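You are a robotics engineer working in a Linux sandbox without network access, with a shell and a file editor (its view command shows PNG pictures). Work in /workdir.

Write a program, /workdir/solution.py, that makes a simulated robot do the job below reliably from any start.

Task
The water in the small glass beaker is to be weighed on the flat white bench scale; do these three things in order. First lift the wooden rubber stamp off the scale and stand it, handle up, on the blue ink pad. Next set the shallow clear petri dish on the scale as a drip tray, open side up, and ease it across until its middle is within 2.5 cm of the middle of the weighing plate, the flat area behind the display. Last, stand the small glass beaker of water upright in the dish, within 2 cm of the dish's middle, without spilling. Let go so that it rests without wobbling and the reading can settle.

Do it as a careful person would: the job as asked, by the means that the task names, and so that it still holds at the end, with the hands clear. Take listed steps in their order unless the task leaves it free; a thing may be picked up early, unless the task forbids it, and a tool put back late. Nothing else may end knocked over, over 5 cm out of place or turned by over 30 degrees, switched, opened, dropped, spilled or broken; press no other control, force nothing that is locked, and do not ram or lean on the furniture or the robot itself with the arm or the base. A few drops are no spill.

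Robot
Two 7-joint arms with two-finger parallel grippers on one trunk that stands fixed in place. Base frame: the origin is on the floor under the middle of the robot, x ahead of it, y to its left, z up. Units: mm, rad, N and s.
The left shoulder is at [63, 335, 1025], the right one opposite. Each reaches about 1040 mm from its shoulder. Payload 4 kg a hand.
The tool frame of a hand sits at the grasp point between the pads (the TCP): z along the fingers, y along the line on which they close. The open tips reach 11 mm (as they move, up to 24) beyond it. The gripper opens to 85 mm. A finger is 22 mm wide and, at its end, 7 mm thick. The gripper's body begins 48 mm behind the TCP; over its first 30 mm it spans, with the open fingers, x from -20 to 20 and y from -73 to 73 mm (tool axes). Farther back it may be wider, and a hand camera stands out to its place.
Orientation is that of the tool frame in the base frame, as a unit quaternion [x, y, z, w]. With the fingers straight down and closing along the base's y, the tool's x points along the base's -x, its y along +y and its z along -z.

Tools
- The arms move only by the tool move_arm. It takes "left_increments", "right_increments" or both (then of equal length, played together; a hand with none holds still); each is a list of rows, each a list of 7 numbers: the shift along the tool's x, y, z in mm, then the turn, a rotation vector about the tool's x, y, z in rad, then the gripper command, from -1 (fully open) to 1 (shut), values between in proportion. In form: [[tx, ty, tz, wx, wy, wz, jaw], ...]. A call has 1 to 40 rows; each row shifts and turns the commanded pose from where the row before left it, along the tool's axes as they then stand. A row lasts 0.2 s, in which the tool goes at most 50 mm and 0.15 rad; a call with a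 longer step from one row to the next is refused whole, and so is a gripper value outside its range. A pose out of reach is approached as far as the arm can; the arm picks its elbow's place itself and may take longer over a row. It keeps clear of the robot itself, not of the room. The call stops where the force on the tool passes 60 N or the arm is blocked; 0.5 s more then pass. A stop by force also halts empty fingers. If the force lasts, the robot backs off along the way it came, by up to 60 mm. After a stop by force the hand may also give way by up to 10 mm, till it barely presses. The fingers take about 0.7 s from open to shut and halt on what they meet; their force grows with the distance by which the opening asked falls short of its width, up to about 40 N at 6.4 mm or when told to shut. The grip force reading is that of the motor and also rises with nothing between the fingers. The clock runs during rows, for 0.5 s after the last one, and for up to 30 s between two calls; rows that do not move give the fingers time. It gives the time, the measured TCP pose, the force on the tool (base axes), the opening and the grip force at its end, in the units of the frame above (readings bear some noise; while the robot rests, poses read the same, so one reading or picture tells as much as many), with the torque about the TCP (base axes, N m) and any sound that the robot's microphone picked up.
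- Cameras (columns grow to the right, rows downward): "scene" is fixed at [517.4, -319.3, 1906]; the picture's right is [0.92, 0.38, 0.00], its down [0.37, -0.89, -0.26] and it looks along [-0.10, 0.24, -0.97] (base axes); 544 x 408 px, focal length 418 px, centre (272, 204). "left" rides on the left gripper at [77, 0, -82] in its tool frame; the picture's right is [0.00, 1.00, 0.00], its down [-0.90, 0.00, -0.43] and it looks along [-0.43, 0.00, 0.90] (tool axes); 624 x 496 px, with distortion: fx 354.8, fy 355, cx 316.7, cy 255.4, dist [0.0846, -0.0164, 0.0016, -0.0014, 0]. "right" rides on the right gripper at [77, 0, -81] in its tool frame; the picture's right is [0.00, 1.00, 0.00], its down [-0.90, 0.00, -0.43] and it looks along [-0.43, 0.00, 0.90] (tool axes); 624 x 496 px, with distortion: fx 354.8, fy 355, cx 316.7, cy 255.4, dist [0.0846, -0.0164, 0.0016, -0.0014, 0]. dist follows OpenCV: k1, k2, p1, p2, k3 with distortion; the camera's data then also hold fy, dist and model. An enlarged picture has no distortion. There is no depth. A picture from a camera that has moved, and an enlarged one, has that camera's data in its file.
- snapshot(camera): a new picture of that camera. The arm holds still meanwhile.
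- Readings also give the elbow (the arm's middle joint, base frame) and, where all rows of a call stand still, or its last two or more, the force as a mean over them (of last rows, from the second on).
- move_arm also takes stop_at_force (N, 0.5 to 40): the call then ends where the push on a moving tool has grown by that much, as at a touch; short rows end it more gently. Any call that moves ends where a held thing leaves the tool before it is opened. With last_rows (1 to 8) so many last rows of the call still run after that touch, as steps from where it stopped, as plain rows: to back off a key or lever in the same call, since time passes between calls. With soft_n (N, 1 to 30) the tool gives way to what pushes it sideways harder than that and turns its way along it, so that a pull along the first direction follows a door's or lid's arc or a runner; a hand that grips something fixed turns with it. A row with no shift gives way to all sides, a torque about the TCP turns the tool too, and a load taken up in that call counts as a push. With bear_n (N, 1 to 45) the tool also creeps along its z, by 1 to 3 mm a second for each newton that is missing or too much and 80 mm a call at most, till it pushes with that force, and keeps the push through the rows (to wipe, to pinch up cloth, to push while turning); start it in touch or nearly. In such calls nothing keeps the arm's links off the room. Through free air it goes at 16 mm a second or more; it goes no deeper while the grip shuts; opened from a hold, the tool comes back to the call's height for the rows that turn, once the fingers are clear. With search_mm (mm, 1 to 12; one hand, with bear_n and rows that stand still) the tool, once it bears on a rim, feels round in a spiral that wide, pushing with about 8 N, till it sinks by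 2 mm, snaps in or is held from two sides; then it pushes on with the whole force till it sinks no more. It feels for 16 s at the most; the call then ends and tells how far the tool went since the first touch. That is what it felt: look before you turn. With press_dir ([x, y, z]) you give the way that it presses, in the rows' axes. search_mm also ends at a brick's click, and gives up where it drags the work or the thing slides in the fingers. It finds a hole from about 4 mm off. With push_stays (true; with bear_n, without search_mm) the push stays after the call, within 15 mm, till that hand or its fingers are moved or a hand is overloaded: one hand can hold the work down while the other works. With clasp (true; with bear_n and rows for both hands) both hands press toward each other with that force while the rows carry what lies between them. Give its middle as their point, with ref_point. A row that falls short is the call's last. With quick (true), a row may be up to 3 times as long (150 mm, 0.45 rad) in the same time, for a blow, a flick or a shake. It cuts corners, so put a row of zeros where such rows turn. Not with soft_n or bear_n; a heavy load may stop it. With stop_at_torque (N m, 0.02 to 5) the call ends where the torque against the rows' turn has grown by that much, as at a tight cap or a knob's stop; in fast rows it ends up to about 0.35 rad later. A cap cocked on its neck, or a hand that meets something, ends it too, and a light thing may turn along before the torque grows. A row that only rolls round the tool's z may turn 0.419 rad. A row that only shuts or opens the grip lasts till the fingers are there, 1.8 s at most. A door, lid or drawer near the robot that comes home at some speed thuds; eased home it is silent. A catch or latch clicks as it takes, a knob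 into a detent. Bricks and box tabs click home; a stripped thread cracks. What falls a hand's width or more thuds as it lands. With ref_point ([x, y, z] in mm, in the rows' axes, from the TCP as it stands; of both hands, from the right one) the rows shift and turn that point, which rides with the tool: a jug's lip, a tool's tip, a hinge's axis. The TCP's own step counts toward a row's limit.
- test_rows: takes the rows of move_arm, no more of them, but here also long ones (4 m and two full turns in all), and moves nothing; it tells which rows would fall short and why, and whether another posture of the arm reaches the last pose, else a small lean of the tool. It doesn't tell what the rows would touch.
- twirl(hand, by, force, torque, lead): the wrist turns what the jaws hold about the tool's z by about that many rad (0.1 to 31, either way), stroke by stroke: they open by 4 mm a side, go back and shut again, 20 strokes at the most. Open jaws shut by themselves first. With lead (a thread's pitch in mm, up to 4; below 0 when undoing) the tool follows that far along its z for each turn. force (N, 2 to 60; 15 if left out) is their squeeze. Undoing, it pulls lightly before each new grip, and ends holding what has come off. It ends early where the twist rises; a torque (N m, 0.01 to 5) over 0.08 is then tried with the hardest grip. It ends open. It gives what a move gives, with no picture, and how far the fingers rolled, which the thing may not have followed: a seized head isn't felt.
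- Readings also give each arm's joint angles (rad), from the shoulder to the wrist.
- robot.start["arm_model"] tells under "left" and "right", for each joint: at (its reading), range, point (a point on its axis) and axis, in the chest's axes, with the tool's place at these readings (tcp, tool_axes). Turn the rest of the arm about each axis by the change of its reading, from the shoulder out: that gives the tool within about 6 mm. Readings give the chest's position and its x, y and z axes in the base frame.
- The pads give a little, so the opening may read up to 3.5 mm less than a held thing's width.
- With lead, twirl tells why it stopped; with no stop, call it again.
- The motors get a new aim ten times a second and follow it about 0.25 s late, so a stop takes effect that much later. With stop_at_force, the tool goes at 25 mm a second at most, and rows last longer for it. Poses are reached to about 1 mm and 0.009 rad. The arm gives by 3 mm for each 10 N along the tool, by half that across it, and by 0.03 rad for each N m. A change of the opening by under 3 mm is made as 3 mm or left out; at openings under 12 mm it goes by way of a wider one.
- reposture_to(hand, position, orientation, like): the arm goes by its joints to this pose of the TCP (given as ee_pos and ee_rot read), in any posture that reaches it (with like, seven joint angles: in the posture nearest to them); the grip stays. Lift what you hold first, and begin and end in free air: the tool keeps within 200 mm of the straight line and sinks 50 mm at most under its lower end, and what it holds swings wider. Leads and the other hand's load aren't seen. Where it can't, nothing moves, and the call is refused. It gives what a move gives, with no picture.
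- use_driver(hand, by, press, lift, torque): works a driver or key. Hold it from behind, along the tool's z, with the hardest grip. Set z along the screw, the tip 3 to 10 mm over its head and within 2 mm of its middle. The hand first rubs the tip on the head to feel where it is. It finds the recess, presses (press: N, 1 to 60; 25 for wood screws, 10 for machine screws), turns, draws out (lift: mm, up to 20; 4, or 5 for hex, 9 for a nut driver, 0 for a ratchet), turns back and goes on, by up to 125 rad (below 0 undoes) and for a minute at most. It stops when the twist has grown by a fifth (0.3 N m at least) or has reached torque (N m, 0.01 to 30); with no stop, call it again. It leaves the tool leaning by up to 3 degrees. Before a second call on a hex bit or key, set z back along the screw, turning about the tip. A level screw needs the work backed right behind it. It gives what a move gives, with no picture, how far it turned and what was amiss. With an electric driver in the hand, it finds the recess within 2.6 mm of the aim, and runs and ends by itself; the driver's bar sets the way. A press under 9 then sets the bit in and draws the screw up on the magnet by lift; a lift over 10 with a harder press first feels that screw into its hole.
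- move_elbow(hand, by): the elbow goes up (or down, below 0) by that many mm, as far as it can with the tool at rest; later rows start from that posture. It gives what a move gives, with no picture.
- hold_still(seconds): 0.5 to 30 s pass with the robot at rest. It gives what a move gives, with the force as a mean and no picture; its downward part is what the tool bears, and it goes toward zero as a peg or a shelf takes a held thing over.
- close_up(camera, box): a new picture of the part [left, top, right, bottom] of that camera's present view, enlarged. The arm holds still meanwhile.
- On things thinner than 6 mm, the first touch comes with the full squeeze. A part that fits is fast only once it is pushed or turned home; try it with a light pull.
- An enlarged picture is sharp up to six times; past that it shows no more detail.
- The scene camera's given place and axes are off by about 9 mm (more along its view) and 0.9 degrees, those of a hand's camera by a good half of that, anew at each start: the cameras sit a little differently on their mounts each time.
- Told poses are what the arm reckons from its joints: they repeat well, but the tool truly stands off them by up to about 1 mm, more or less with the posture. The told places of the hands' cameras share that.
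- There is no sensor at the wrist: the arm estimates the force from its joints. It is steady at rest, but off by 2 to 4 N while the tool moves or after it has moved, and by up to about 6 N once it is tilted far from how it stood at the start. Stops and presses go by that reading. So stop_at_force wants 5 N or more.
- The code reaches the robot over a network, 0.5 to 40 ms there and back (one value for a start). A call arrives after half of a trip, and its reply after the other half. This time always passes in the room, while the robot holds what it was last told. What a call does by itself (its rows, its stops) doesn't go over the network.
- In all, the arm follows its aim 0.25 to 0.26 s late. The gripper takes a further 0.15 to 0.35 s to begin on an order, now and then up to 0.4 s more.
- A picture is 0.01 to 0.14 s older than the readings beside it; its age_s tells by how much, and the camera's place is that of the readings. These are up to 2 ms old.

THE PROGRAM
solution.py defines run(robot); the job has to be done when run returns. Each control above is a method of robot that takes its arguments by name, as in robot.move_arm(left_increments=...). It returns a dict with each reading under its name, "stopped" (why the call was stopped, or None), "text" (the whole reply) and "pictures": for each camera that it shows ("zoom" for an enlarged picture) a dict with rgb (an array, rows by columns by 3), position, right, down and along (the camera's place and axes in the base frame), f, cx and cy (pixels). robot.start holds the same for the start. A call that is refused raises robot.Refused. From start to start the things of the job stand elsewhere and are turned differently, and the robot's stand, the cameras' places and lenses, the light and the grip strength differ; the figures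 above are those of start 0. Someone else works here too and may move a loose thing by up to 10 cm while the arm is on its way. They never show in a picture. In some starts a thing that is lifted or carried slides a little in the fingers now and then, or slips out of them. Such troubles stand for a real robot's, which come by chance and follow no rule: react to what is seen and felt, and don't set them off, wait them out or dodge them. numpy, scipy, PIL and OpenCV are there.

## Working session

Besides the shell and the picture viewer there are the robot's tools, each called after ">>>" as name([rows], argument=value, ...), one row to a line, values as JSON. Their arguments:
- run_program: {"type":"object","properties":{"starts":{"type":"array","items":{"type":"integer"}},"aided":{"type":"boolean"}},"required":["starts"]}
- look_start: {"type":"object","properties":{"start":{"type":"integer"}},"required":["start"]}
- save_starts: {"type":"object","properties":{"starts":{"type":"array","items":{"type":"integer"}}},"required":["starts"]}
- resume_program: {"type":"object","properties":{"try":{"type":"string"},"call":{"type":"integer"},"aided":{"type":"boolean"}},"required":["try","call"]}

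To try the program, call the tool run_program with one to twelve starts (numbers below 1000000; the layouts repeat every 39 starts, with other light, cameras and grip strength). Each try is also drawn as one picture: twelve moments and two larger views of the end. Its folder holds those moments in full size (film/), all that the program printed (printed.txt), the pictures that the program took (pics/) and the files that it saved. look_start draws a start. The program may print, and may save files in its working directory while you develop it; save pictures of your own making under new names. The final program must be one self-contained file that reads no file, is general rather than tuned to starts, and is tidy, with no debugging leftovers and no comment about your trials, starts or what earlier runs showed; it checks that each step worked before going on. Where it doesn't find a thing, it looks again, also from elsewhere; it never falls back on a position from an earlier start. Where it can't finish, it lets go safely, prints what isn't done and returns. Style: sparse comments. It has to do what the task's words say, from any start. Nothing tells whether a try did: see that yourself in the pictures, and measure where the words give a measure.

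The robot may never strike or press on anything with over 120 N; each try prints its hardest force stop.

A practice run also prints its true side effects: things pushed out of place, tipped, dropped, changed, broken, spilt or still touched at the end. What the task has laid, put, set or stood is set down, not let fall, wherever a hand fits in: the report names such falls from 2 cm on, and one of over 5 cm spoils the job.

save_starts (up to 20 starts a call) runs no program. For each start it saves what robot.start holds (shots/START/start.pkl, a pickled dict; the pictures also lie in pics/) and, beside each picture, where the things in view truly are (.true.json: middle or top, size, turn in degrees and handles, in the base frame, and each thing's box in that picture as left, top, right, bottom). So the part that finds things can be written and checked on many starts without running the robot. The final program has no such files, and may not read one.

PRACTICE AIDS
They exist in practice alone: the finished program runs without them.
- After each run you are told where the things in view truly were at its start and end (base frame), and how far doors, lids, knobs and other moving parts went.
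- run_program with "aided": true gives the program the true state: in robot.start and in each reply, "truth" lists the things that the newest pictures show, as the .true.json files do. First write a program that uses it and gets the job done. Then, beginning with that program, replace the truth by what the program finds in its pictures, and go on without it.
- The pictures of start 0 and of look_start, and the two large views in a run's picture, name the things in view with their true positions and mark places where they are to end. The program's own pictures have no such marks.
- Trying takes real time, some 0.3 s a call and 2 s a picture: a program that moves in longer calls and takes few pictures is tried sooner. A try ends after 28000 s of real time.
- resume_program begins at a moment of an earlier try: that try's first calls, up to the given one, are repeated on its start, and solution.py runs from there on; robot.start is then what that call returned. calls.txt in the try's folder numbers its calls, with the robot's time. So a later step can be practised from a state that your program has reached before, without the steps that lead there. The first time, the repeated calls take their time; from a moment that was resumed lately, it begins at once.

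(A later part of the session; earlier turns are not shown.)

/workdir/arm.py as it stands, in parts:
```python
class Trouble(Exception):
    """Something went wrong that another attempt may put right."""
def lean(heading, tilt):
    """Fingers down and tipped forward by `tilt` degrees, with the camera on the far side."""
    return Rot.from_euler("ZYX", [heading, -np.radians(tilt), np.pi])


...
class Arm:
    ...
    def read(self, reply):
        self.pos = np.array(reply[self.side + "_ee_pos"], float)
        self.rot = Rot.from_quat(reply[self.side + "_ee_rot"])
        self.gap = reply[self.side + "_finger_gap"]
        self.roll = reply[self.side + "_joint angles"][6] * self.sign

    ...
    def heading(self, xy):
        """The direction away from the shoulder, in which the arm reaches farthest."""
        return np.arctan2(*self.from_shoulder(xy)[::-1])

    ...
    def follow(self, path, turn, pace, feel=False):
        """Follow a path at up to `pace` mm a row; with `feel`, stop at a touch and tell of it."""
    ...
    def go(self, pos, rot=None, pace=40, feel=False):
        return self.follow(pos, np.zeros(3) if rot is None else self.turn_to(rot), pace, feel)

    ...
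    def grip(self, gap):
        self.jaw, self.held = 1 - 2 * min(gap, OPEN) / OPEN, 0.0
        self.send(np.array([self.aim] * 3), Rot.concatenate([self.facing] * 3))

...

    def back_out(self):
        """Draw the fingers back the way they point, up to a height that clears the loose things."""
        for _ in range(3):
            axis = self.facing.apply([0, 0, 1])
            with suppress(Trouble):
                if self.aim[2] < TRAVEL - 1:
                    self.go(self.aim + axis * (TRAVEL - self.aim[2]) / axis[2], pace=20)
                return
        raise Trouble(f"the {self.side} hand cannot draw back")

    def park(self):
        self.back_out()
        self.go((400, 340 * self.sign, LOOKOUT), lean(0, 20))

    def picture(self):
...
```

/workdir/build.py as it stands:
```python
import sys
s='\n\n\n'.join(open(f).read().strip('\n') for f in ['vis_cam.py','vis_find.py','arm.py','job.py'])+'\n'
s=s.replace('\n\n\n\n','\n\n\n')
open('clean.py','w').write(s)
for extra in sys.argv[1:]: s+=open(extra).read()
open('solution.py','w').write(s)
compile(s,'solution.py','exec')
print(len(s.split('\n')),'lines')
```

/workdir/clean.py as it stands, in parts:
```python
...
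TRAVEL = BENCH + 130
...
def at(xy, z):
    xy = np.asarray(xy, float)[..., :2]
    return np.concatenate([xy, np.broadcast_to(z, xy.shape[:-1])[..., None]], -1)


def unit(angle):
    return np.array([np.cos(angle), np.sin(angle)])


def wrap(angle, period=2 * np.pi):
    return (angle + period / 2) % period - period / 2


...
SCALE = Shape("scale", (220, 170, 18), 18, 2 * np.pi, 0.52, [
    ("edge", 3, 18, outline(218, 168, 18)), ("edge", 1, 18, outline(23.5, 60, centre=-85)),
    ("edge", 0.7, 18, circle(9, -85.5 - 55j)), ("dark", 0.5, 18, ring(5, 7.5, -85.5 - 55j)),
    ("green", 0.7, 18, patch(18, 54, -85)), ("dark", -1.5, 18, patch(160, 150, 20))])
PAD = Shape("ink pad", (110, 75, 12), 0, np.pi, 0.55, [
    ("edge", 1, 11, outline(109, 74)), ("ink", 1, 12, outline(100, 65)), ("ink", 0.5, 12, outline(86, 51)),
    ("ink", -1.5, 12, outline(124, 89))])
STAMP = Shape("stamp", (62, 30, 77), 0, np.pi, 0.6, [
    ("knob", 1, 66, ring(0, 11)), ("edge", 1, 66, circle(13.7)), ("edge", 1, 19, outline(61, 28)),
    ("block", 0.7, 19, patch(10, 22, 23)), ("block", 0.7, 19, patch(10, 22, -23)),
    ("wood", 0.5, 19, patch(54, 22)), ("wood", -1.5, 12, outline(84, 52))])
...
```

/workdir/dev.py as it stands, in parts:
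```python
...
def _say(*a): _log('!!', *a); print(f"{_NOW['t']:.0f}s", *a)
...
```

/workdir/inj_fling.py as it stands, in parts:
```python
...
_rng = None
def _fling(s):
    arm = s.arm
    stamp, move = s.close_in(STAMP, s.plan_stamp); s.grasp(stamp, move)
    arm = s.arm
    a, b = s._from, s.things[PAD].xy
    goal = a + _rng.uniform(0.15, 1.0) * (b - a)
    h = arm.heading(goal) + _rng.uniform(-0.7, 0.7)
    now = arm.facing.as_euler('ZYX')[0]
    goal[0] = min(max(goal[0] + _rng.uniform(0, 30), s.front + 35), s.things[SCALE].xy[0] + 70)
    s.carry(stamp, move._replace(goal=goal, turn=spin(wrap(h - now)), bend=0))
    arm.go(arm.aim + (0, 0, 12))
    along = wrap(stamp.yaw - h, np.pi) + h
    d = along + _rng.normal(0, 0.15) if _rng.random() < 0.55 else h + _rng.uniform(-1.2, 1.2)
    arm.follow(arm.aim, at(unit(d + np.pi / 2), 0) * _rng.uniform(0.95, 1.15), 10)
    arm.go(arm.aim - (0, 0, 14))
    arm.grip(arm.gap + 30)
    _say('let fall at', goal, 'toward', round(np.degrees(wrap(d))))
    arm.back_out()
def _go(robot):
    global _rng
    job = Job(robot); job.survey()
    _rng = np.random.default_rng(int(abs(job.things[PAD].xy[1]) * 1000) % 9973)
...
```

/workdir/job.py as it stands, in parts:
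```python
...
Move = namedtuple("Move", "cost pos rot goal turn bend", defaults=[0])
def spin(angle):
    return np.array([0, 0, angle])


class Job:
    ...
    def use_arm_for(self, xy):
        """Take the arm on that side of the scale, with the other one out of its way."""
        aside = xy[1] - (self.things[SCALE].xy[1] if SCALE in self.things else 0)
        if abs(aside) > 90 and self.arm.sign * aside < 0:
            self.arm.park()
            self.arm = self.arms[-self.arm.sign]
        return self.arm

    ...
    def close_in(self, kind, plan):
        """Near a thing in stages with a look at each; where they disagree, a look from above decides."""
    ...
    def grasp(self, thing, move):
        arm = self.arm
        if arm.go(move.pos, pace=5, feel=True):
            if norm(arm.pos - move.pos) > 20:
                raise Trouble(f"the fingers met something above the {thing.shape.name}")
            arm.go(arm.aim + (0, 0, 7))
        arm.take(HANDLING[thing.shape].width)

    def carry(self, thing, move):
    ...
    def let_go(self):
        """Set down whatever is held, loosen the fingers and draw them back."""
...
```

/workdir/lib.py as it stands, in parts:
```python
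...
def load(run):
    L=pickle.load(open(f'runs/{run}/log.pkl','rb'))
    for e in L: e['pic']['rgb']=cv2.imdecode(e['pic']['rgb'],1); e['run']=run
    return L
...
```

>>> run_program(starts=[220,221,222,223], aided=true)

```text
start 220: the program ran to its end; ended at 89 s after 42 calls; force stops 0; side effects: stamp tipped; picture: runs/021_start220/film.png
truly, at the start (base frame, mm): rubber stamp middle [550.0, -100.0, 966.0], turned 62.0 degrees; ink pad middle [612.0, -235.0, 916.0], turned -44.0 degrees; petri dish middle [519.0, 156.0, 917.0], turned -162.0 degrees; bench scale pan top [588.0, -50.0, 928.0], turned -90.0 degrees; small beaker middle [621.0, 136.0, 947.0], turned 179.0 degrees; bench scale tare button middle [484.0, -105.0, 929.0], slid to -0.0 (shut 0.0, open 2.0); bench scale middle [570.0, -50.0, 919.0], turned -90.0 degrees; long wing bolt middle [755.0, -187.0, 965.0], turned -70.0 degrees; long wing bolt middle [755.0, -248.0, 965.0], turned 4.0 degrees; long wing bolt middle [756.0, -314.0, 965.0], turned 78.0 degrees; long wing bolt middle [815.0, -184.0, 965.0], turned -33.0 degrees; long wing bolt middle [815.0, -251.0, 965.0], turned 41.0 degrees; sieve lid middle [630.0, 394.0, 972.0], turned -90.0 degrees; long wing bolt middle [756.0, -370.0, 965.0], turned 152.0 degrees; long bolt tray middle [785.0, -280.0, 918.0], turned -90.0 degrees; long wing bolt middle [814.0, -311.0, 965.0], turned 115.0 degrees
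truly, at the end (base frame, mm): rubber stamp middle [644.0, -213.0, 931.0], turned 121.0 degrees; ink pad middle [611.0, -236.0, 916.0], turned -44.0 degrees; petri dish middle [519.0, 156.0, 917.0], turned -162.0 degrees; bench scale pan top [588.0, -50.0, 928.0], turned -90.0 degrees; small beaker middle [621.0, 136.0, 947.0], turned 179.0 degrees; long wing bolt middle [755.0, -248.0, 965.0], turned 4.0 degrees; long wing bolt middle [755.0, -187.0, 965.0], turned -70.0 degrees; long wing bolt middle [756.0, -314.0, 965.0], turned 78.0 degrees; long wing bolt middle [815.0, -251.0, 965.0], turned 41.0 degrees; long wing bolt middle [815.0, -184.0, 965.0], turned -33.0 degrees; long bolt tray middle [785.0, -280.0, 918.0], turned -90.0 degrees; long wing bolt middle [814.0, -311.0, 965.0], turned 115.0 degrees; bench scale middle [570.0, -50.0, 919.0], turned -90.0 degrees; bench scale tare button middle [484.0, -105.0, 929.0], slid to -0.0 (shut 0.0, open 2.0); sieve lid middle [630.0, 394.0, 972.0], turned -90.0 degrees; test sieve middle [630.0, 394.0, 944.0], turned -122.0 degrees
truly, parts that move: bench scale tare button slides from 0 (shut) to 2 (open) mm: -0 at the start, -0 to -0 on the way, -0 at the end
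75s trouble: the right hand did not get there: out of reach @ _go/_fling/follow
87s trouble: the right hand did not get there: out of reach @ _go/let_go/back_out/follow
88s trouble: the right hand did not get there: out of reach @ _go/let_go/back_out/follow
88s trouble: the right hand did not get there: out of reach @ _go/let_go/back_out/follow
88s trouble: the right hand cannot draw back @ _go/let_go/back_out
88s FAILED the right hand cannot draw back [550.0, -100.0, 966.0] 62.0 0

start 221: the program crashed; ended at 185 s after 120 calls; force stops 0; side effects: none; picture: runs/021_start221/film.png
truly, at the start (base frame, mm): rubber stamp middle [552.0, 1.0, 966.0], turned -62.0 degrees; ink pad middle [541.0, -383.0, 916.0], turned -148.0 degrees; petri dish middle [552.0, 226.0, 917.0], turned -92.0 degrees; bench scale pan top [588.0, 0.0, 928.0], turned -90.0 degrees; small beaker middle [668.0, 229.0, 947.0], turned -94.0 degrees; bench scale tare button middle [484.0, -55.0, 929.0], slid to -0.0 (shut 0.0, open 2.0); bench scale middle [570.0, 0.0, 919.0], turned -90.0 degrees; sieve lid middle [630.0, 444.0, 972.0], turned -90.0 degrees; long wing bolt middle [755.0, -137.0, 965.0], turned -70.0 degrees; long wing bolt middle [755.0, -198.0, 965.0], turned 4.0 degrees; test sieve middle [630.0, 444.0, 944.0], turned -122.0 degrees; sieve pan middle [630.0, 444.0, 920.0], turned -90.0 degrees; long wing bolt middle [756.0, -264.0, 965.0], turned 78.0 degrees; long wing bolt middle [756.0, -320.0, 965.0], turned 152.0 degrees; long wing bolt middle [815.0, -134.0, 965.0], turned -33.0 degrees; long wing bolt middle [815.0, -201.0, 965.0], turned 41.0 degrees
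truly, at the end (base frame, mm): rubber stamp middle [520.0, -205.0, 948.0], turned 45.0 degrees; ink pad middle [541.0, -384.0, 916.0], turned -147.0 degrees; petri dish middle [552.0, 226.0, 917.0], turned -92.0 degrees; bench scale pan top [588.0, 0.0, 928.0], turned -90.0 degrees; small beaker middle [668.0, 229.0, 947.0], turned -94.0 degrees; bench scale tare button middle [484.0, -55.0, 929.0], slid to -0.0 (shut 0.0, open 2.0); long wing bolt middle [755.0, -198.0, 965.0], turned 4.0 degrees; long wing bolt middle [755.0, -137.0, 965.0], turned -70.0 degrees; bench scale middle [570.0, 0.0, 919.0], turned -90.0 degrees; long wing bolt middle [756.0, -264.0, 965.0], turned 78.0 degrees; long wing bolt middle [756.0, -320.0, 965.0], turned 152.0 degrees; long bolt tray middle [785.0, -230.0, 918.0], turned -90.0 degrees; long wing bolt middle [815.0, -201.0, 965.0], turned 41.0 degrees; long wing bolt middle [815.0, -134.0, 965.0], turned -33.0 degrees; long wing bolt middle [814.0, -261.0, 965.0], turned 115.0 degrees; long wing bolt middle [814.0, -322.0, 965.0], turned -171.0 degrees
truly, parts that move: bench scale tare button slides from 0 (shut) to 2 (open) mm: -0 at the start, -0 to -0 on the way, -0 at the end
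78s let fall at [ 570.2 -354.1] toward 68
84s lies [586.0, -381.0, 960.0] 9.0 0
106s SET [ 2.  1. 44.] 0
127s let fall at [ 570.3 -180.5] toward -49
134s lies [548.0, -150.0, 948.0] 46.0 0
158s SET [ 0.  4. 44.] 0
179s let fall at [ 568.9 -180.8] toward 28
180s trouble: the right hand did not get there: out of reach @ _go/_fling/back_out/follow
180s trouble: the right hand did not get there: out of reach @ _go/_fling/back_out/follow
181s trouble: the right hand did not get there: out of reach @ _go/_fling/back_out/follow
181s trouble: the right hand cannot draw back @ _go/_fling/back_out
182s trouble: the right hand did not get there: out of reach @ _go/let_go/back_out/follow
182s trouble: the right hand did not get there: out of reach @ _go/let_go/back_out/follow
183s trouble: the right hand did not get there: out of reach @ _go/let_go/back_out/follow
183s trouble: the right hand cannot draw back @ _go/let_go/back_out
183s FAILED the right hand cannot draw back [541.0, -379.0, 960.0] 32.0 0
184s trouble: the right hand did not get there: out of reach @ _go/let_go/back_out/follow
185s trouble: the right hand did not get there: out of reach @ _go/let_go/back_out/follow
185s trouble: the right hand did not get there: out of reach @ _go/let_go/back_out/follow
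185s trouble: the right hand cannot draw back @ _go/let_go/back_out
Traceback (most recent call last):
  File "solution.py", line 983, in run
    try: _run0(_Robot(robot))
         ~~~~~^^^^^^^^^^^^^^^
  File "solution.py", line 1026, in _go
    job.let_go()
    ~~~~~~~~~~^^
  File "solution.py", line 724, in let_go
    arm.back_out()
    ~~~~~~~~~~~~^^
  File "solution.py", line 488, in back_out
    raise Trouble(f"the {self.side} hand cannot draw back")
<run_path>.Trouble: the right hand cannot draw back

start 222: the program crashed; ended at 89 s after 42 calls; force stops 0; side effects: stamp tipped; picture: runs/021_start222/film.png
truly, at the start (base frame, mm): rubber stamp middle [524.0, 34.0, 966.0], turned -96.0 degrees; ink pad middle [576.0, -354.0, 916.0], turned -50.0 degrees; petri dish middle [541.0, 201.0, 917.0], turned -7.0 degrees; bench scale pan top [588.0, 50.0, 928.0], turned -90.0 degrees; small beaker middle [641.0, 243.0, 947.0], turned 91.0 degrees; bench scale tare button middle [484.0, -5.0, 929.0], slid to -0.0 (shut 0.0, open 2.0); bench scale middle [570.0, 50.0, 919.0], turned -90.0 degrees; sieve lid middle [630.0, 494.0, 972.0], turned -90.0 degrees; test sieve middle [630.0, 494.0, 944.0], turned -122.0 degrees; sieve pan middle [630.0, 494.0, 920.0], turned -90.0 degrees; long wing bolt middle [755.0, -87.0, 965.0], turned -70.0 degrees; long wing bolt middle [755.0, -148.0, 965.0], turned 4.0 degrees
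truly, at the end (base frame, mm): rubber stamp middle [559.0, -220.0, 925.0], turned -56.0 degrees; ink pad middle [576.0, -354.0, 916.0], turned -50.0 degrees; petri dish middle [541.0, 201.0, 917.0], turned -7.0 degrees; bench scale pan top [588.0, 50.0, 928.0], turned -90.0 degrees; small beaker middle [641.0, 243.0, 947.0], turned 91.0 degrees; long wing bolt middle [756.0, -270.0, 965.0], turned 152.0 degrees; long wing bolt middle [756.0, -214.0, 965.0], turned 78.0 degrees; long wing bolt middle [755.0, -148.0, 965.0], turned 4.0 degrees; soil core middle [762.0, -402.0, 939.0], turned -105.0 degrees; long wing bolt middle [814.0, -272.0, 965.0], turned -171.0 degrees; long bolt tray middle [785.0, -180.0, 918.0], turned -90.0 degrees; long wing bolt middle [755.0, -87.0, 965.0], turned -70.0 degrees; soil core middle [762.0, -480.0, 939.0], turned -98.0 degrees; bench scale tare button middle [484.0, -5.0, 929.0], slid to -0.0 (shut 0.0, open 2.0); soil core middle [838.0, -402.0, 939.0], turned -84.0 degrees; core tray middle [800.0, -480.0, 918.0], turned -90.0 degrees
truly, parts that move: bench scale tare button slides from 0 (shut) to 2 (open) mm: -0 at the start, -0 to -0 on the way, -0 at the end
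77s trouble: the right hand did not get there: out of reach @ _go/_fling/follow
85s trouble: the right hand did not get there: out of reach @ _go/let_go/back_out/follow
86s trouble: the right hand did not get there: out of reach @ _go/let_go/back_out/follow
87s trouble: the right hand did not get there: out of reach @ _go/let_go/back_out/follow
87s trouble: the right hand cannot draw back @ _go/let_go/back_out
87s FAILED the right hand cannot draw back [524.0, 34.0, 966.0] -96.0 0
87s trouble: the right hand did not get there: out of reach @ _go/let_go/back_out/follow
88s trouble: the right hand did not get there: out of reach @ _go/let_go/back_out/follow
89s trouble: the right hand did not get there: out of reach @ _go/let_go/back_out/follow
89s trouble: the right hand cannot draw back @ _go/let_go/back_out
Traceback (most recent call last):
  File "solution.py", line 983, in run
    try: _run0(_Robot(robot))
         ~~~~~^^^^^^^^^^^^^^^
  File "solution.py", line 1026, in _go
    job.let_go()
    ~~~~~~~~~~^^
  File "solution.py", line 724, in let_go
    arm.back_out()
    ~~~~~~~~~~~~^^
  File "solution.py", line 488, in back_out
    raise Trouble(f"the {self.side} hand cannot draw back")
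<run_path>.Trouble: the right hand cannot draw back

start 223: the program crashed; ended at 189 s after 98 calls; force stops 0; side effects: none; picture: runs/021_start223/film.png
truly, at the start (base frame, mm): rubber stamp middle [603.0, 5.0, 966.0], turned -160.0 degrees; ink pad middle [580.0, -457.0, 916.0], turned -40.0 degrees; petri dish middle [580.0, 170.0, 917.0], turned -132.0 degrees; bench scale pan top [638.0, -50.0, 928.0], turned -90.0 degrees; small beaker middle [697.0, 130.0, 947.0], turned 130.0 degrees; bench scale tare button middle [534.0, -105.0, 929.0], slid to -0.0 (shut 0.0, open 2.0); bench scale middle [620.0, -50.0, 919.0], turned -90.0 degrees
truly, at the end (base frame, mm): rubber stamp middle [569.0, -196.0, 948.0], turned -30.0 degrees; ink pad middle [580.0, -458.0, 916.0], turned -40.0 degrees; petri dish middle [580.0, 170.0, 917.0], turned -132.0 degrees; bench scale pan top [638.0, -50.0, 928.0], turned -90.0 degrees; small beaker middle [697.0, 130.0, 947.0], turned 130.0 degrees; long wing bolt middle [805.0, -248.0, 965.0], turned 4.0 degrees; bench scale tare button middle [534.0, -105.0, 929.0], slid to -0.0 (shut 0.0, open 2.0); long wing bolt middle [805.0, -187.0, 965.0], turned -70.0 degrees; long wing bolt middle [806.0, -314.0, 965.0], turned 78.0 degrees; bench scale middle [620.0, -50.0, 919.0], turned -90.0 degrees; long wing bolt middle [806.0, -370.0, 965.0], turned 152.0 degrees; long bolt tray middle [835.0, -280.0, 918.0], turned -90.0 degrees; long wing bolt middle [865.0, -251.0, 965.0], turned 41.0 degrees; long wing bolt middle [865.0, -184.0, 965.0], turned -33.0 degrees; sieve lid middle [680.0, 394.0, 972.0], turned -90.0 degrees; test sieve middle [680.0, 394.0, 944.0], turned -122.0 degrees
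truly, parts that move: bench scale tare button slides from 0 (shut) to 2 (open) mm: -0 at the start, -0 to -0 on the way, -0 at the end
76s let fall at [ 617.9 -158.6] toward 68
82s lies [634.0, -251.0, 925.0] -160.0 89
161s SET [ 0.  2. 44.] 0
182s let fall at [ 618.4 -207. ] toward -12
183s trouble: the right hand did not get there: out of reach @ _go/_fling/back_out/follow
184s trouble: the right hand did not get there: out of reach @ _go/_fling/back_out/follow
184s trouble: the right hand did not get there: out of reach @ _go/_fling/back_out/follow
184s trouble: the right hand cannot draw back @ _go/_fling/back_out
185s trouble: the right hand did not get there: out of reach @ _go/let_go/back_out/follow
186s trouble: the right hand did not get there: out of reach @ _go/let_go/back_out/follow
187s trouble: the right hand did not get there: out of reach @ _go/let_go/back_out/follow
187s trouble: the right hand cannot draw back @ _go/let_go/back_out
187s FAILED the right hand cannot draw back [580.0, -455.0, 960.0] -68.0 0
187s trouble: the right hand did not get there: out of reach @ _go/let_go/back_out/follow
188s trouble: the right hand did not get there: out of reach @ _go/let_go/back_out/follow
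189s trouble: the right hand did not get there: out of reach @ _go/let_go/back_out/follow
189s trouble: the right hand cannot draw back @ _go/let_go/back_out
Traceback (most recent call last):
  File "solution.py", line 983, in run
    try: _run0(_Robot(robot))
         ~~~~~^^^^^^^^^^^^^^^
  File "solution.py", line 1026, in _go
    job.let_go()
    ~~~~~~~~~~^^
  File "solution.py", line 724, in let_go
    arm.back_out()
    ~~~~~~~~~~~~^^
  File "solution.py", line 488, in back_out
    raise Trouble(f"the {self.side} hand cannot draw back")
<run_path>.Trouble: the right hand cannot draw back
```

```bash
cd /workdir && python - <<'E'
s=open('arm.py').read()
old=s[s.index('    def back_out'):s.index('    def park')]
new='''    def back_out(self):
        """Draw the fingers back the way they point, else straight up, to a height that clears the loose things."""
        for way in "back", "back", "up", "up":
            axis, rise = self.facing.apply([0, 0, 1]), TRAVEL - self.aim[2]
            easy = lean(self.heading(self.aim[:2]), 28).apply([0, 0, 1])
            with suppress(Trouble):
                if rise > 1 and way == "back":
                    self.go(self.aim + axis * rise / axis[2], pace=20)
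                elif rise > 1:
                    self.follow(at(self.aim, TRAVEL), np.cross(axis, easy), 20)
                return
        raise Trouble(f"the {self.side} hand cannot draw back")

'''
s=s.replace(old,new)
open('arm.py','w').write(s)
s=open('inj_fling.py').read()
old=s[s.index('def _fling'):s.index('def _go')]
new='''def _fling(s):
    arm = s.use_arm_for(s.things[PAD].xy)
    a, b = s._from, s.things[PAD].xy
    goal = a + _rng.uniform(0.15, 1.0) * (b - a)
    goal[0] = min(max(goal[0] - 10, s.front + 20), s.things[SCALE].xy[0] + 30)
    h = arm.heading(goal) + _rng.uniform(-0.6, 0.3)
    along = _rng.random() < 0.6
    def plan(st):
        g = arm.heading(st.xy)
        if along: g += np.clip(wrap(st.yaw - g, np.pi), -1.1, 1.1)
        return Move(0, at(st.xy, st.foot + 63), lean(g, 55), goal, spin(h - g))
    stamp, move = s.close_in(STAMP, plan); s.grasp(stamp, move)
    s.carry(stamp, move)
    arm.go(arm.aim + (0, 0, 8))
    d = h + (np.clip(wrap(stamp.yaw - h, np.pi), -0.6, 0.6) if along else _rng.uniform(-0.6, 0.6))
    arm.follow(arm.aim, at(unit(d + np.pi / 2), 0) * _rng.uniform(1.15, 1.35), 10)
    arm.go(arm.aim - (0, 0, 22))
    arm.grip(arm.gap + 40)
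    _say('let fall at', goal, 'toward', round(np.degrees(wrap(d))))
    arm.back_out()
'''
s=s.replace(old,new).replace("    job.let_go()\n_run0","    with suppress(Trouble): job.let_go()\n_run0")
open('inj_fling.py','w').write(s)
E
python build.py dev.py inj_fling.py
```

```text
1033 lines
```

>>> run_program(starts=[224,225,226,227], aided=true)

```text
start 224: the program ran to its end; ended at 215 s after 103 calls; force stops 0; side effects: none; picture: runs/022_start224/film.png
truly, at the start (base frame, mm): rubber stamp middle [632.0, -11.0, 966.0], turned 59.0 degrees; ink pad middle [583.0, -396.0, 916.0], turned 166.0 degrees; petri dish middle [505.0, 213.0, 917.0], turned 132.0 degrees; bench scale pan top [588.0, 0.0, 928.0], turned -90.0 degrees; small beaker middle [667.0, 154.0, 947.0], turned -6.0 degrees; bench scale tare button middle [484.0, -55.0, 929.0], slid to -0.0 (shut 0.0, open 2.0); bench scale middle [570.0, 0.0, 919.0], turned -90.0 degrees; sieve lid middle [630.0, 444.0, 972.0], turned -90.0 degrees; test sieve middle [630.0, 444.0, 944.0], turned -122.0 degrees; sieve pan middle [630.0, 444.0, 920.0], turned -90.0 degrees; long wing bolt middle [755.0, -137.0, 965.0], turned -70.0 degrees; long wing bolt middle [755.0, -198.0, 965.0], turned 4.0 degrees
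truly, at the end (base frame, mm): rubber stamp middle [585.0, -400.0, 960.0], turned -62.0 degrees; ink pad middle [583.0, -396.0, 916.0], turned 166.0 degrees; petri dish middle [505.0, 213.0, 917.0], turned 132.0 degrees; bench scale pan top [588.0, 0.0, 928.0], turned -90.0 degrees; small beaker middle [667.0, 154.0, 947.0], turned -6.0 degrees; long wing bolt middle [756.0, -320.0, 965.0], turned 152.0 degrees; soil core middle [762.0, -452.0, 939.0], turned -105.0 degrees; long wing bolt middle [756.0, -264.0, 965.0], turned 78.0 degrees; sieve lid middle [630.0, 444.0, 972.0], turned -90.0 degrees; soil core middle [762.0, -530.0, 939.0], turned -98.0 degrees; test sieve middle [630.0, 444.0, 944.0], turned -122.0 degrees; long wing bolt middle [814.0, -322.0, 965.0], turned -171.0 degrees; long wing bolt middle [755.0, -198.0, 965.0], turned 4.0 degrees; sieve pan middle [630.0, 444.0, 920.0], turned -90.0 degrees; long wing bolt middle [814.0, -261.0, 965.0], turned 115.0 degrees; soil core middle [762.0, -608.0, 939.0], turned -91.0 degrees
truly, parts that move: bench scale tare button slides from 0 (shut) to 2 (open) mm: -0 at the start, -0 to -0 on the way, -0 at the end
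93s let fall at [ 598.9 -214.8] toward -23
98s lies [557.0, -215.0, 948.0] 80.0 0
119s trouble: the thing slipped out of the fingers @ ove_stamp/put_down/set_down/lower/follow
208s SET [ 2. -4. 44.] 0
210s trouble: the right hand did not get there: out of reach @ _go/_fling/close_in/follow
211s SET [ 2. -4. 44.] 0
214s trouble: the right hand did not get there: out of reach @ _go/_fling/close_in/follow
215s trouble: the right hand did not get there: out of reach @ _go/stamp_is_set/locate/look_down/follow
215s SET [ 2. -4. 44.] 0

start 225: the program ran to its end; ended at 493 s after 247 calls; force stops 0; side effects: none; picture: runs/022_start225/film.png
truly, at the start (base frame, mm): rubber stamp middle [670.0, 62.0, 966.0], turned -21.0 degrees; ink pad middle [537.0, -232.0, 916.0], turned 38.0 degrees; petri dish middle [569.0, 219.0, 917.0], turned 139.0 degrees; bench scale pan top [638.0, 0.0, 928.0], turned -90.0 degrees; small beaker middle [685.0, 222.0, 947.0], turned -60.0 degrees; bench scale tare button middle [534.0, -55.0, 929.0], slid to -0.0 (shut 0.0, open 2.0); bench scale middle [620.0, 0.0, 919.0], turned -90.0 degrees; long wing bolt middle [805.0, -137.0, 965.0], turned -70.0 degrees; long wing bolt middle [805.0, -198.0, 965.0], turned 4.0 degrees; long wing bolt middle [806.0, -264.0, 965.0], turned 78.0 degrees; long wing bolt middle [806.0, -320.0, 965.0], turned 152.0 degrees; long wing bolt middle [865.0, -134.0, 965.0], turned -33.0 degrees; long bolt tray middle [835.0, -230.0, 918.0], turned -90.0 degrees; long wing bolt middle [865.0, -201.0, 965.0], turned 41.0 degrees
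truly, at the end (base frame, mm): rubber stamp middle [537.0, -231.0, 960.0], turned -112.0 degrees; ink pad middle [537.0, -232.0, 916.0], turned 38.0 degrees; petri dish middle [569.0, 219.0, 917.0], turned 139.0 degrees; bench scale pan top [638.0, 0.0, 928.0], turned -90.0 degrees; small beaker middle [685.0, 222.0, 947.0], turned -60.0 degrees; bench scale tare button middle [534.0, -55.0, 929.0], slid to -0.0 (shut 0.0, open 2.0); bench scale middle [620.0, 0.0, 919.0], turned -90.0 degrees; sieve lid middle [680.0, 444.0, 972.0], turned -90.0 degrees; long wing bolt middle [805.0, -198.0, 965.0], turned 4.0 degrees; long wing bolt middle [806.0, -264.0, 965.0], turned 78.0 degrees; long wing bolt middle [806.0, -320.0, 965.0], turned 152.0 degrees; test sieve middle [680.0, 444.0, 944.0], turned -122.0 degrees; long wing bolt middle [805.0, -137.0, 965.0], turned -70.0 degrees; sieve pan middle [680.0, 444.0, 920.0], turned -90.0 degrees; long bolt tray middle [835.0, -230.0, 918.0], turned -90.0 degrees; long wing bolt middle [864.0, -261.0, 965.0], turned 115.0 degrees
truly, parts that move: bench scale tare button slides from 0 (shut) to 2 (open) mm: -0 at the start, -0 to -0 on the way, -0 at the end
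80s let fall at [ 566.9 -176.2] toward -16
86s lies [509.0, -142.0, 948.0] -27.0 0
112s SET [ 2.  2. 44.] 0
134s let fall at [ 571.9 -136.9] toward 16
140s lies [519.0, -160.0, 948.0] 15.0 0
164s SET [ 1.  3. 44.] 0
194s trouble: the thing slipped out of the fingers @ _go/_fling/carry/follow
200s lies [671.0, -76.0, 940.0] -1.0 76
269s trouble: the right hand did not get there: out of reach @ _go/stamp_is_set/locate/look_down/follow
300s trouble: the thing slipped out of the fingers @ _go/move_stamp/carry/follow
307s trouble: the right hand did not get there: out of reach @ _go/stamp_is_set/locate/look_down/follow
393s trouble: the thing slipped out of the fingers @ _go/move_stamp/carry/follow
493s SET [ 0.  1. 44.] 0

start 226: the program ran to its end; ended at 523 s after 233 calls; force stops 0; side effects: none; picture: runs/022_start226/film.png
truly, at the start (base frame, mm): rubber stamp middle [645.0, -24.0, 966.0], turned 66.0 degrees; ink pad middle [596.0, -389.0, 916.0], turned -116.0 degrees; petri dish middle [554.0, 177.0, 917.0], turned -57.0 degrees; bench scale pan top [638.0, -50.0, 928.0], turned -90.0 degrees; small beaker middle [692.0, 119.0, 947.0], turned 129.0 degrees; bench scale tare button middle [534.0, -105.0, 929.0], slid to -0.0 (shut 0.0, open 2.0); bench scale middle [620.0, -50.0, 919.0], turned -90.0 degrees
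truly, at the end (base frame, mm): rubber stamp middle [598.0, -390.0, 960.0], turned -113.0 degrees; ink pad middle [596.0, -390.0, 916.0], turned -116.0 degrees; petri dish middle [554.0, 177.0, 917.0], turned -57.0 degrees; bench scale pan top [638.0, -50.0, 928.0], turned -90.0 degrees; small beaker middle [692.0, 119.0, 947.0], turned 129.0 degrees; long wing bolt middle [806.0, -370.0, 965.0], turned 152.0 degrees; long wing bolt middle [806.0, -314.0, 965.0], turned 78.0 degrees; long wing bolt middle [805.0, -248.0, 965.0], turned 4.0 degrees; bench scale tare button middle [534.0, -105.0, 929.0], slid to -0.0 (shut 0.0, open 2.0); sieve lid middle [680.0, 394.0, 972.0], turned -90.0 degrees; soil core middle [812.0, -502.0, 939.0], turned -105.0 degrees; long wing bolt middle [864.0, -372.0, 965.0], turned -171.0 degrees; test sieve middle [680.0, 394.0, 944.0], turned -122.0 degrees; long wing bolt middle [805.0, -187.0, 965.0], turned -70.0 degrees; long wing bolt middle [864.0, -311.0, 965.0], turned 115.0 degrees; sieve pan middle [680.0, 394.0, 920.0], turned -90.0 degrees
truly, parts that move: bench scale tare button slides from 0 (shut) to 2 (open) mm: -0 at the start, -0 to -0 on the way, -0 at the end
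78s trouble: the right hand did not get there: out of reach @ _go/_fling/follow
90s trouble: the right hand did not get there: out of reach @ _go/let_go/back_out/follow
90s trouble: the right hand did not get there: out of reach @ _go/let_go/back_out/follow
96s lies [619.0, -155.0, 933.0] -174.0 108
215s SET [ 1.  1. 44.] 0
239s let fall at [ 604.6 -261.5] toward -8
240s trouble: the right hand did not get there: out of reach @ _go/_fling/back_out/follow
241s trouble: the right hand did not get there: out of reach @ _go/_fling/back_out/follow
246s lies [634.0, -277.0, 933.0] 159.0 108
294s trouble: the right hand did not get there: out of reach @ _go/stamp_is_set/locate/look_down/follow
294s trouble: the stamp is out of reach @ e_stamp/close_in/plan_stamp/_plan/choose
384s SET [ 2. -1. 44.] 0
404s let fall at [ 596.5 -317.4] toward 14
409s lies [590.0, -318.0, 928.0] -65.0 98
523s SET [ 2.  0. 44.] 0

start 227: the program ran to its end; ended at 712 s after 304 calls; force stops 0; side effects: none; picture: runs/022_start227/film.png
truly, at the start (base frame, mm): rubber stamp middle [691.0, 68.0, 966.0], turned 157.0 degrees; ink pad middle [588.0, -310.0, 916.0], turned 129.0 degrees; petri dish middle [554.0, 223.0, 917.0], turned 114.0 degrees; bench scale pan top [638.0, 50.0, 928.0], turned -90.0 degrees; small beaker middle [676.0, 183.0, 947.0], turned -169.0 degrees; bench scale tare button middle [534.0, -5.0, 929.0], slid to -0.0 (shut 0.0, open 2.0); bench scale middle [620.0, 50.0, 919.0], turned -90.0 degrees; sieve lid middle [680.0, 494.0, 972.0], turned -90.0 degrees; test sieve middle [680.0, 494.0, 944.0], turned -122.0 degrees
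truly, at the end (base frame, mm): rubber stamp middle [589.0, -310.0, 960.0], turned -53.0 degrees; ink pad middle [588.0, -310.0, 916.0], turned 129.0 degrees; petri dish middle [554.0, 223.0, 917.0], turned 114.0 degrees; bench scale pan top [638.0, 50.0, 928.0], turned -90.0 degrees; small beaker middle [676.0, 183.0, 947.0], turned -169.0 degrees; long wing bolt middle [806.0, -270.0, 965.0], turned 152.0 degrees; long wing bolt middle [806.0, -214.0, 965.0], turned 78.0 degrees; soil core middle [812.0, -402.0, 939.0], turned -105.0 degrees; long wing bolt middle [805.0, -148.0, 965.0], turned 4.0 degrees; bench scale tare button middle [534.0, -5.0, 929.0], slid to -0.0 (shut 0.0, open 2.0); long wing bolt middle [864.0, -272.0, 965.0], turned -171.0 degrees; sieve lid middle [680.0, 494.0, 972.0], turned -90.0 degrees; soil core middle [812.0, -480.0, 939.0], turned -98.0 degrees; long wing bolt middle [864.0, -211.0, 965.0], turned 115.0 degrees; long wing bolt middle [805.0, -87.0, 965.0], turned -70.0 degrees; long bolt tray middle [835.0, -180.0, 918.0], turned -90.0 degrees
truly, parts that move: bench scale tare button slides from 0 (shut) to 2 (open) mm: -0 at the start, -0 to -0 on the way, -0 at the end
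77s trouble: the right hand did not get there: out of reach @ _go/_fling/follow
88s trouble: the right hand did not get there: out of reach @ _go/let_go/back_out/follow
88s trouble: the right hand did not get there: out of reach @ _go/let_go/back_out/follow
94s lies [635.0, -31.0, 940.0] 145.0 82
139s trouble: the fingers shut to 68 mm @ _go/move_stamp/grasp/take
191s trouble: the fingers shut to 68 mm @ _go/move_stamp/grasp/take
245s trouble: the fingers shut to 68 mm @ _go/move_stamp/grasp/take
306s trouble: the fingers shut to 68 mm @ _go/move_stamp/grasp/take
429s SET [ 4.  0. 44.] 0
451s trouble: the right hand did not get there: out of reach @ _go/_fling/follow
460s trouble: the right hand did not get there: out of reach @ _go/let_go/back_out/follow
461s trouble: the right hand did not get there: out of reach @ _go/let_go/back_out/follow
466s lies [660.0, -81.0, 933.0] 5.0 108
585s SET [ 2.  0. 44.] 0
601s trouble: the thing slipped out of the fingers @ _go/_fling/carry/follow
607s lies [600.0, -121.0, 925.0] 23.0 89
712s SET [ 1.  0. 44.] 0
```

```bash
cd /workdir && f(){ awk -v a=$2 -v b=$3 '$1+0>=a && $1+0<=b' runs/022_start$1/log.txt | grep -v "  pic " | cut -c1-185; echo; }; f 224 108 126; f 224 185 216; f 226 246 312
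```

```text
109.9 #52 r _go/move_stamp/grasp/take/grip [557.8, -214.5, 971.9] F [-0.6, 1.9, 0.2] gap 28.4 N 32.5  
111.2 #53 r _go/move_stamp/carry/go/follow [558.3, -215.1, 987.2] F [-0.5, 1.7, -1.2] gap 28.4 N 32.7  
115.4 #54 r _go/move_stamp/carry/follow [585.5, -392.4, 998.8] F [0.0, 4.0, -0.6] gap 28.8 N 28.4  
115.4 #55       > stamp [583.0, -388.0, 992.0] -9.0 28
115.4 #55     match ink pad [ 583.7 -399.7] yaw 166 foot 910 score 0.73 err [ 0.7 -3.7] ok
116.3 #56 r _go/move_stamp/carry/go/follow [585.4, -392.2, 998.8] F [-0.1, 4.0, -0.5] gap 28.8 N 28.0  
117.0 #57 r _go/move_stamp/carry/follow [582.7, -400.0, 998.7] F [0.3, 0.9, 0.1] gap 28.8 N 28.6  
117.0 #58       > stamp [580.0, -395.0, 992.0] -10.0 28
117.0 #58     match ink pad [ 583.  -400.3] yaw 167 foot 910 score 0.72 err [ 0.  -4.3] ok
119.2 #59 r _go/move_stamp/put_down/set_down/lower/go/follow [583.1, -400.0, 986.5] F [-0.4, 3.1, 0.4] gap 0.0 N 26.3 stopped in row 9 (right hand): the held thing left the tool; the co
119.2 #59 !! trouble: the thing slipped out of the fingers @ ove_stamp/put_down/set_down/lower/follow
120.8 #60 r _go/let_go/back_out/go/follow [568.4, -375.8, 1040.3] F [-0.2, 0.8, -0.7] gap 0.0 N 26.7  
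122.5 #61 r _go/stamp_is_set/locate/look_down/grip [568.4, -375.8, 1040.2] F [-0.2, 0.7, -0.8] gap 85.1 N 0.1  
125.2 #62 r _go/stamp_is_set/locate/look_down/go/follow [523.4, -400.0, 1099.8] F [-1.6, 1.4, -1.4] gap 85.1 N 0.1  
125.2 #63       > stamp [619.0, -342.0, 930.0] -1.0 101
125.2 #63     match fallen [ 622.1 -338.7] yaw 270 foot 910 score 0.79 err [3.1 3.3] ok
125.2 #64     plan stamp [ 622.2 -367.7  942. ] [-89.9   0. ] goal [ 582.9 -290. ] turn [-0.  -0.  94.9] 0

190.8 #92 r _go/move_stamp/carry/follow [575.1, -404.8, 962.0] F [0.1, 1.1, -1.4] gap 62.0 N 32.8  
194.4 #93 r _go/move_stamp/put_down/set_down/lower/go/follow [575.2, -404.2, 945.4] F [-0.2, 2.2, 0.2] gap 62.0 N 32.6 stopped in row 15 (right hand): the force on the tool changed by a
195.9 #94 r _go/move_stamp/put_down/let_go/grip [575.2, -404.2, 945.4] F [0.3, 2.0, -0.6] gap 84.7 N 0.1  
198.4 #95 r _go/move_stamp/put_down/let_go/back_out/go/follow [499.6, -444.2, 1039.8] F [-0.1, 3.1, -1.2] gap 84.7 N 0.2  
207.5 #96 r _go/stamp_is_set/locate/look_down/go/follow [522.2, -403.1, 1099.5] F [0.0, 1.1, -0.8] gap 84.7 N 0.0  
207.5 #97       > stamp [585.0, -400.0, 960.0] -62.0 0
207.5 #97     match stamp [ 586.3 -400.8] yaw 118 foot 922 score 0.92 err [ 1.3 -0.8] ok
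207.5 #97     match ink pad [ 585.1 -397.4] yaw 165 foot 910 score 0.93 err [ 2.1 -1.4] ok
207.5 #97 !! SET [ 2. -4. 44.] 0
209.9 #98 r _go/_fling/close_in/go/follow [522.1, -404.3, 1099.8] F [-0.2, 0.0, -1.6] gap 84.7 N 0.0  OUT OF REACH
209.9 #98 !! trouble: the right hand did not get there: out of reach @ _go/_fling/close_in/follow
210.7 #99 r _go/stamp_is_set/locate/look_down/go/follow [523.2, -404.6, 1100.8] F [0.6, 1.8, -0.2] gap 84.7 N 0.1  OUT OF REACH
210.7 #100     match stamp [ 586.4 -400.7] yaw 118 foot 922 score 0.92 err [ 1.4 -0.7] ok
210.7 #100     match ink pad [ 584.9 -397.2] yaw 165 foot 910 score 0.93 err [ 1.9 -1.2] ok
210.7 #100 !! SET [ 2. -4. 44.] 0
213.5 #101 r _go/_fling/close_in/go/follow [508.2, -398.7, 1074.7] F [0.9, 2.4, -0.4] gap 84.7 N 0.1  OUT OF REACH
213.5 #101 !! trouble: the right hand did not get there: out of reach @ _go/_fling/close_in/follow
214.7 #102 r _go/stamp_is_set/locate/look_down/go/follow [516.0, -402.1, 1087.1] F [0.2, 2.1, -1.1] gap 84.7 N 0.0  OUT OF REACH
214.7 #102 !! trouble: the right hand did not get there: out of reach @ _go/stamp_is_set/locate/look_down/follow
214.7 #103     match stamp [ 586.6 -400.7] yaw 117 foot 922 score 0.86 err [ 1.6 -0.7] ok
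214.7 #103     match ink pad [ 584.7 -397.1] yaw 165 foot 910 score 0.93 err [ 1.7 -1.1] ok
214.7 #103 !! SET [ 2. -4. 44.] 0
214.7 #103 cpu 44.216446701 mounts [ 0.2 -4.4 -9.6 -0. ] [  1.6 -10.9   4.3  -0. ]

246.3 #105 r _go/stamp_is_set/locate/look_down/go/follow [543.8, -262.4, 1099.8] F [-1.2, -1.8, -1.1] gap 85.1 N 0.1  
246.3 #106       > stamp [634.0, -277.0, 933.0] 159.0 108
246.3 #106     match end1 [ 635.2 -277.3] yaw 160 foot 910 score 0.73 err [ 1.2 -0.3] ok
246.3 #106 !! lies [634.0, -277.0, 933.0] 159.0 108
246.3 #107   unreachable
246.3 #108     plan stamp [ 616.5 -270.4  961. ] [159.6   0. ] goal [ 630.5 -259.8] turn [   6.1   53.8 -143.9] 0
255.0 #109 r _go/move_stamp/close_in/grip [544.1, -262.0, 1099.7] F [-1.9, -0.9, -0.3] gap 66.5 N 0.0  
263.1 #110 r _go/move_stamp/close_in/go/follow [616.2, -269.9, 1050.4] F [1.3, -0.3, -0.1] gap 66.5 N 0.0  
263.1 #111     match end1 [ 637.7 -275.1] yaw 159 foot 910 score 0.68 err [3.7 1.9] ok
266.5 #112 r _go/move_stamp/close_in/go/follow [617.8, -268.2, 1006.2] F [0.4, 0.2, 0.0] gap 66.5 N 0.0  
266.5 #113     match end1 [ 640.5 -276.3] yaw 159 foot 910 score 0.64 err [6.5 0.7] ok
269.2 #114 r _go/move_stamp/close_in/go/follow [620.9, -268.6, 1006.5] F [0.2, -0.3, -1.2] gap 66.5 N 0.1  
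269.2 #115     match end1 [ 640.4 -276.3] yaw 160 foot 910 score 0.65 err [6.4 0.7] ok
274.0 #116 r _go/move_stamp/grasp/go/follow [621.0, -268.6, 961.2] F [-0.4, -0.1, 2.2] gap 66.5 N 0.1  
275.7 #117 r _go/move_stamp/grasp/take/grip [621.0, -268.7, 961.3] F [-0.7, -0.8, 2.2] gap 28.1 N 39.8  
277.0 #118 r _go/move_stamp/carry/go/follow [621.4, -268.9, 976.0] F [-1.5, -2.1, -1.0] gap 28.1 N 39.8  
283.5 #119 r _go/move_stamp/carry/follow [652.2, -270.5, 973.1] F [-1.2, -0.9, -0.9] gap 28.1 N 39.2  
287.1 #120 r _go/move_stamp/put_down/set_down/lower/go/follow [651.4, -269.1, 957.9] F [1.1, -2.8, -0.2] gap 28.1 N 39.5 stopped in row 15 (right hand): the force on the tool changed by
288.6 #121 r _go/move_stamp/put_down/let_go/grip [651.4, -269.1, 957.9] F [0.8, -2.8, -1.1] gap 58.9 N 0.1  
290.9 #122 r _go/move_stamp/put_down/let_go/back_out/go/follow [660.4, -337.7, 1040.5] F [0.2, -2.3, -1.5] gap 58.9 N 0.1  
292.2 #123 r _go/stamp_is_set/locate/look_down/grip [660.5, -337.7, 1039.6] F [0.0, -2.1, -0.7] gap 85.1 N 0.0  
293.5 #124 r _go/stamp_is_set/locate/look_down/go/follow [635.3, -318.0, 1055.7] F [0.0, -1.5, -0.3] gap 85.1 N 0.1  OUT OF REACH
293.5 #124 !! trouble: the right hand did not get there: out of reach @ _go/stamp_is_set/locate/look_down/follow
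293.5 #125       > stamp [639.0, -278.0, 925.0] 80.0 89
293.5 #125     match fallen [ 640.5 -277.3] yaw 349 foot 910 score 0.70 err [1.5 0.7] ok
293.5 #126   unreachable
293.5 #127   unreachable
293.5 #128   unreachable
293.5 #129   unreachable
293.5 #130   unreachable
293.5 #131   unreachable
293.5 #132   unreachable
293.5 #133   unreachable
293.5 #134   unreachable
293.5 #135   unreachable
293.5 #135 !! trouble: the stamp is out of reach @ e_stamp/close_in/plan_stamp/_plan/choose
293.5 #136     plan stamp [ 669.  -282.9  941. ] [168.8   0. ] goal [ 630.5 -259.8] turn [-0.  -0.  18.8] 0
301.6 #137 r _go/move_stamp/close_in/grip [635.4, -317.7, 1056.1] F [0.2, -1.5, -0.2] gap 78.3 N 0.1  
308.3 #138 r _go/move_stamp/close_in/go/follow [669.3, -282.6, 1050.9] F [-0.5, 1.1, 0.3] gap 78.3 N 0.1  
308.3 #139     match fallen [ 640.2 -275.7] yaw 350 foot 910 score 0.81 err [1.2 2.3] ok
311.8 #140 r _go/move_stamp/close_in/go/follow [668.6, -280.3, 985.8] F [0.5, -0.7, -1.0] gap 78.3 N 0.2  
311.8 #141     match fallen [ 640.2 -275.7] yaw 350 foot 910 score 0.79 err [1.2 2.3] ok
```

```bash
cd /workdir && sed -n '108,130p' runs/022_start224/calls.txt | cut -c1-150; grep -n "" runs/022_start226/calls.txt | sed -n '138,150p' | cut -c1-120; python - <<'E'
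import pickle,glob
s=pickle.load(open(sorted(glob.glob('shots/*/start.pkl'))[0],'rb'))
m=s['arm_model']['right']
print(m.keys() if isinstance(m,dict) else type(m))
for j in (m['joints'] if 'joints' in m else m): print(j)
E
```

```text
138:138 308.3 s move_arm
139:139 308.3 s snapshot
140:140 311.8 s move_arm
141:141 311.8 s snapshot
142:142 314.7 s move_arm
143:143 314.7 s snapshot
144:144 319.1 s move_arm
145:145 321.1 s move_arm
146:146 322.4 s move_arm
147:147 323.7 s move_arm
148:148 326.5 s move_arm
149:149 328.0 s move_arm
150:150 330.3 s move_arm
dict_keys(['at', 'range', 'point', 'axis', 'slides', 'tcp', 'tool_axes'])
at
range
point
axis
slides
tcp
tool_axes
```

```bash
cd /workdir && python - <<'E'
import pickle,glob
s=pickle.load(open(sorted(glob.glob('shots/*/start.pkl'))[0],'rb'))
for k in 'left','right':
    m=s['arm_model'][k]
    print(m['at'],m['range'])
E
tail -12 runs/022_start224/calls.txt
cat > solution.py <<'E'
import numpy as np
def run(robot):
    s = robot.start
    print(s['right_joint angles'], s['right_ee_pos'], s['right_ee_rot'], s['right_elbow'])
    print(robot.test_rows(right_increments=[[0,0,-40,0,0,0,-1],[0,0,0,0,0,0.5,-1]])['text'][:600])
    print(robot.test_rows(right_increments=[[0,0,-40,0,0,0,-1],[0,0,0,0,0,-0.5,-1]])['text'][:600])
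E
```

```text
[0.48747, 0.07941, -0.06458, 1.15715, 0.00559, 1.9052, 2.59129] [[-3.05433, 3.05433], [-2.19911, 2.19911], [-3.05433, 3.05433], [0.03491, 2.53073], [-3.05433, 3.05433], [-2.04204, 2.04204], [-3.05433, 3.05433]]
[-0.23161, 0.23841, -0.79762, 1.28666, 0.17104, 1.68442, 2.60944] [[-3.05433, 3.05433], [-2.19911, 2.19911], [-3.05433, 3.05433], [0.03491, 2.53073], [-3.05433, 3.05433], [-2.04204, 2.04204], [-3.05433, 3.05433]]
92 190.8 s move_arm
93 194.4 s move_arm
94 195.9 s move_arm
95 198.4 s move_arm
96 207.5 s move_arm
97 207.6 s snapshot
98 209.9 s move_arm
99 210.7 s move_arm
100 210.7 s snapshot
101 213.5 s move_arm
102 214.7 s move_arm
103 214.7 s snapshot
```

>>> resume_program(try="022_start224", call=97)

```text
start 224: the program ran to its end; ended at 208 s after 2 calls; force stops 0; side effects: none; picture: runs/023_start224/film.png
truly, at the start (base frame, mm): rubber stamp middle [632.0, -11.0, 966.0], turned 59.0 degrees; ink pad middle [583.0, -396.0, 916.0], turned 166.0 degrees; petri dish middle [505.0, 213.0, 917.0], turned 132.0 degrees; bench scale pan top [588.0, 0.0, 928.0], turned -90.0 degrees; small beaker middle [667.0, 154.0, 947.0], turned -6.0 degrees; bench scale tare button middle [484.0, -55.0, 929.0], slid to -0.0 (shut 0.0, open 2.0); bench scale middle [570.0, 0.0, 919.0], turned -90.0 degrees; sieve lid middle [630.0, 444.0, 972.0], turned -90.0 degrees; test sieve middle [630.0, 444.0, 944.0], turned -122.0 degrees; sieve pan middle [630.0, 444.0, 920.0], turned -90.0 degrees; long wing bolt middle [755.0, -137.0, 965.0], turned -70.0 degrees; long wing bolt middle [755.0, -198.0, 965.0], turned 4.0 degrees
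truly, at the end (base frame, mm): rubber stamp middle [585.0, -400.0, 960.0], turned -62.0 degrees; ink pad middle [583.0, -396.0, 916.0], turned 166.0 degrees; petri dish middle [505.0, 213.0, 917.0], turned 132.0 degrees; bench scale pan top [588.0, 0.0, 928.0], turned -90.0 degrees; small beaker middle [667.0, 154.0, 947.0], turned -6.0 degrees; long wing bolt middle [756.0, -320.0, 965.0], turned 152.0 degrees; soil core middle [762.0, -452.0, 939.0], turned -105.0 degrees; long wing bolt middle [756.0, -264.0, 965.0], turned 78.0 degrees; sieve lid middle [630.0, 444.0, 972.0], turned -90.0 degrees; soil core middle [762.0, -530.0, 939.0], turned -98.0 degrees; test sieve middle [630.0, 444.0, 944.0], turned -122.0 degrees; long wing bolt middle [755.0, -198.0, 965.0], turned 4.0 degrees; sieve pan middle [630.0, 444.0, 920.0], turned -90.0 degrees; soil core middle [762.0, -608.0, 939.0], turned -91.0 degrees; core tray middle [800.0, -530.0, 918.0], turned -90.0 degrees; long bolt tray middle [785.0, -230.0, 918.0], turned -90.0 degrees
truly, parts that move: bench scale tare button slides from 0 (shut) to 2 (open) mm: -0 at the start, -0 to -0 on the way, -0 at the end
[-1.171, 0.12, -1.052, 1.744, -3.074, -0.845, -3.053] [522.0, -403.3, 1099.8] [0.969, -0.013, 0.245, 0.005] [70.1, -374.9, 1443.0]
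right hand would fall short: row 2 (row 2: joint 5, 7 at its end (1 is at the shoulder); short by 0.0 mm and 0.489 rad; another posture of the arm reaches the last pose)
every row is in reach
```

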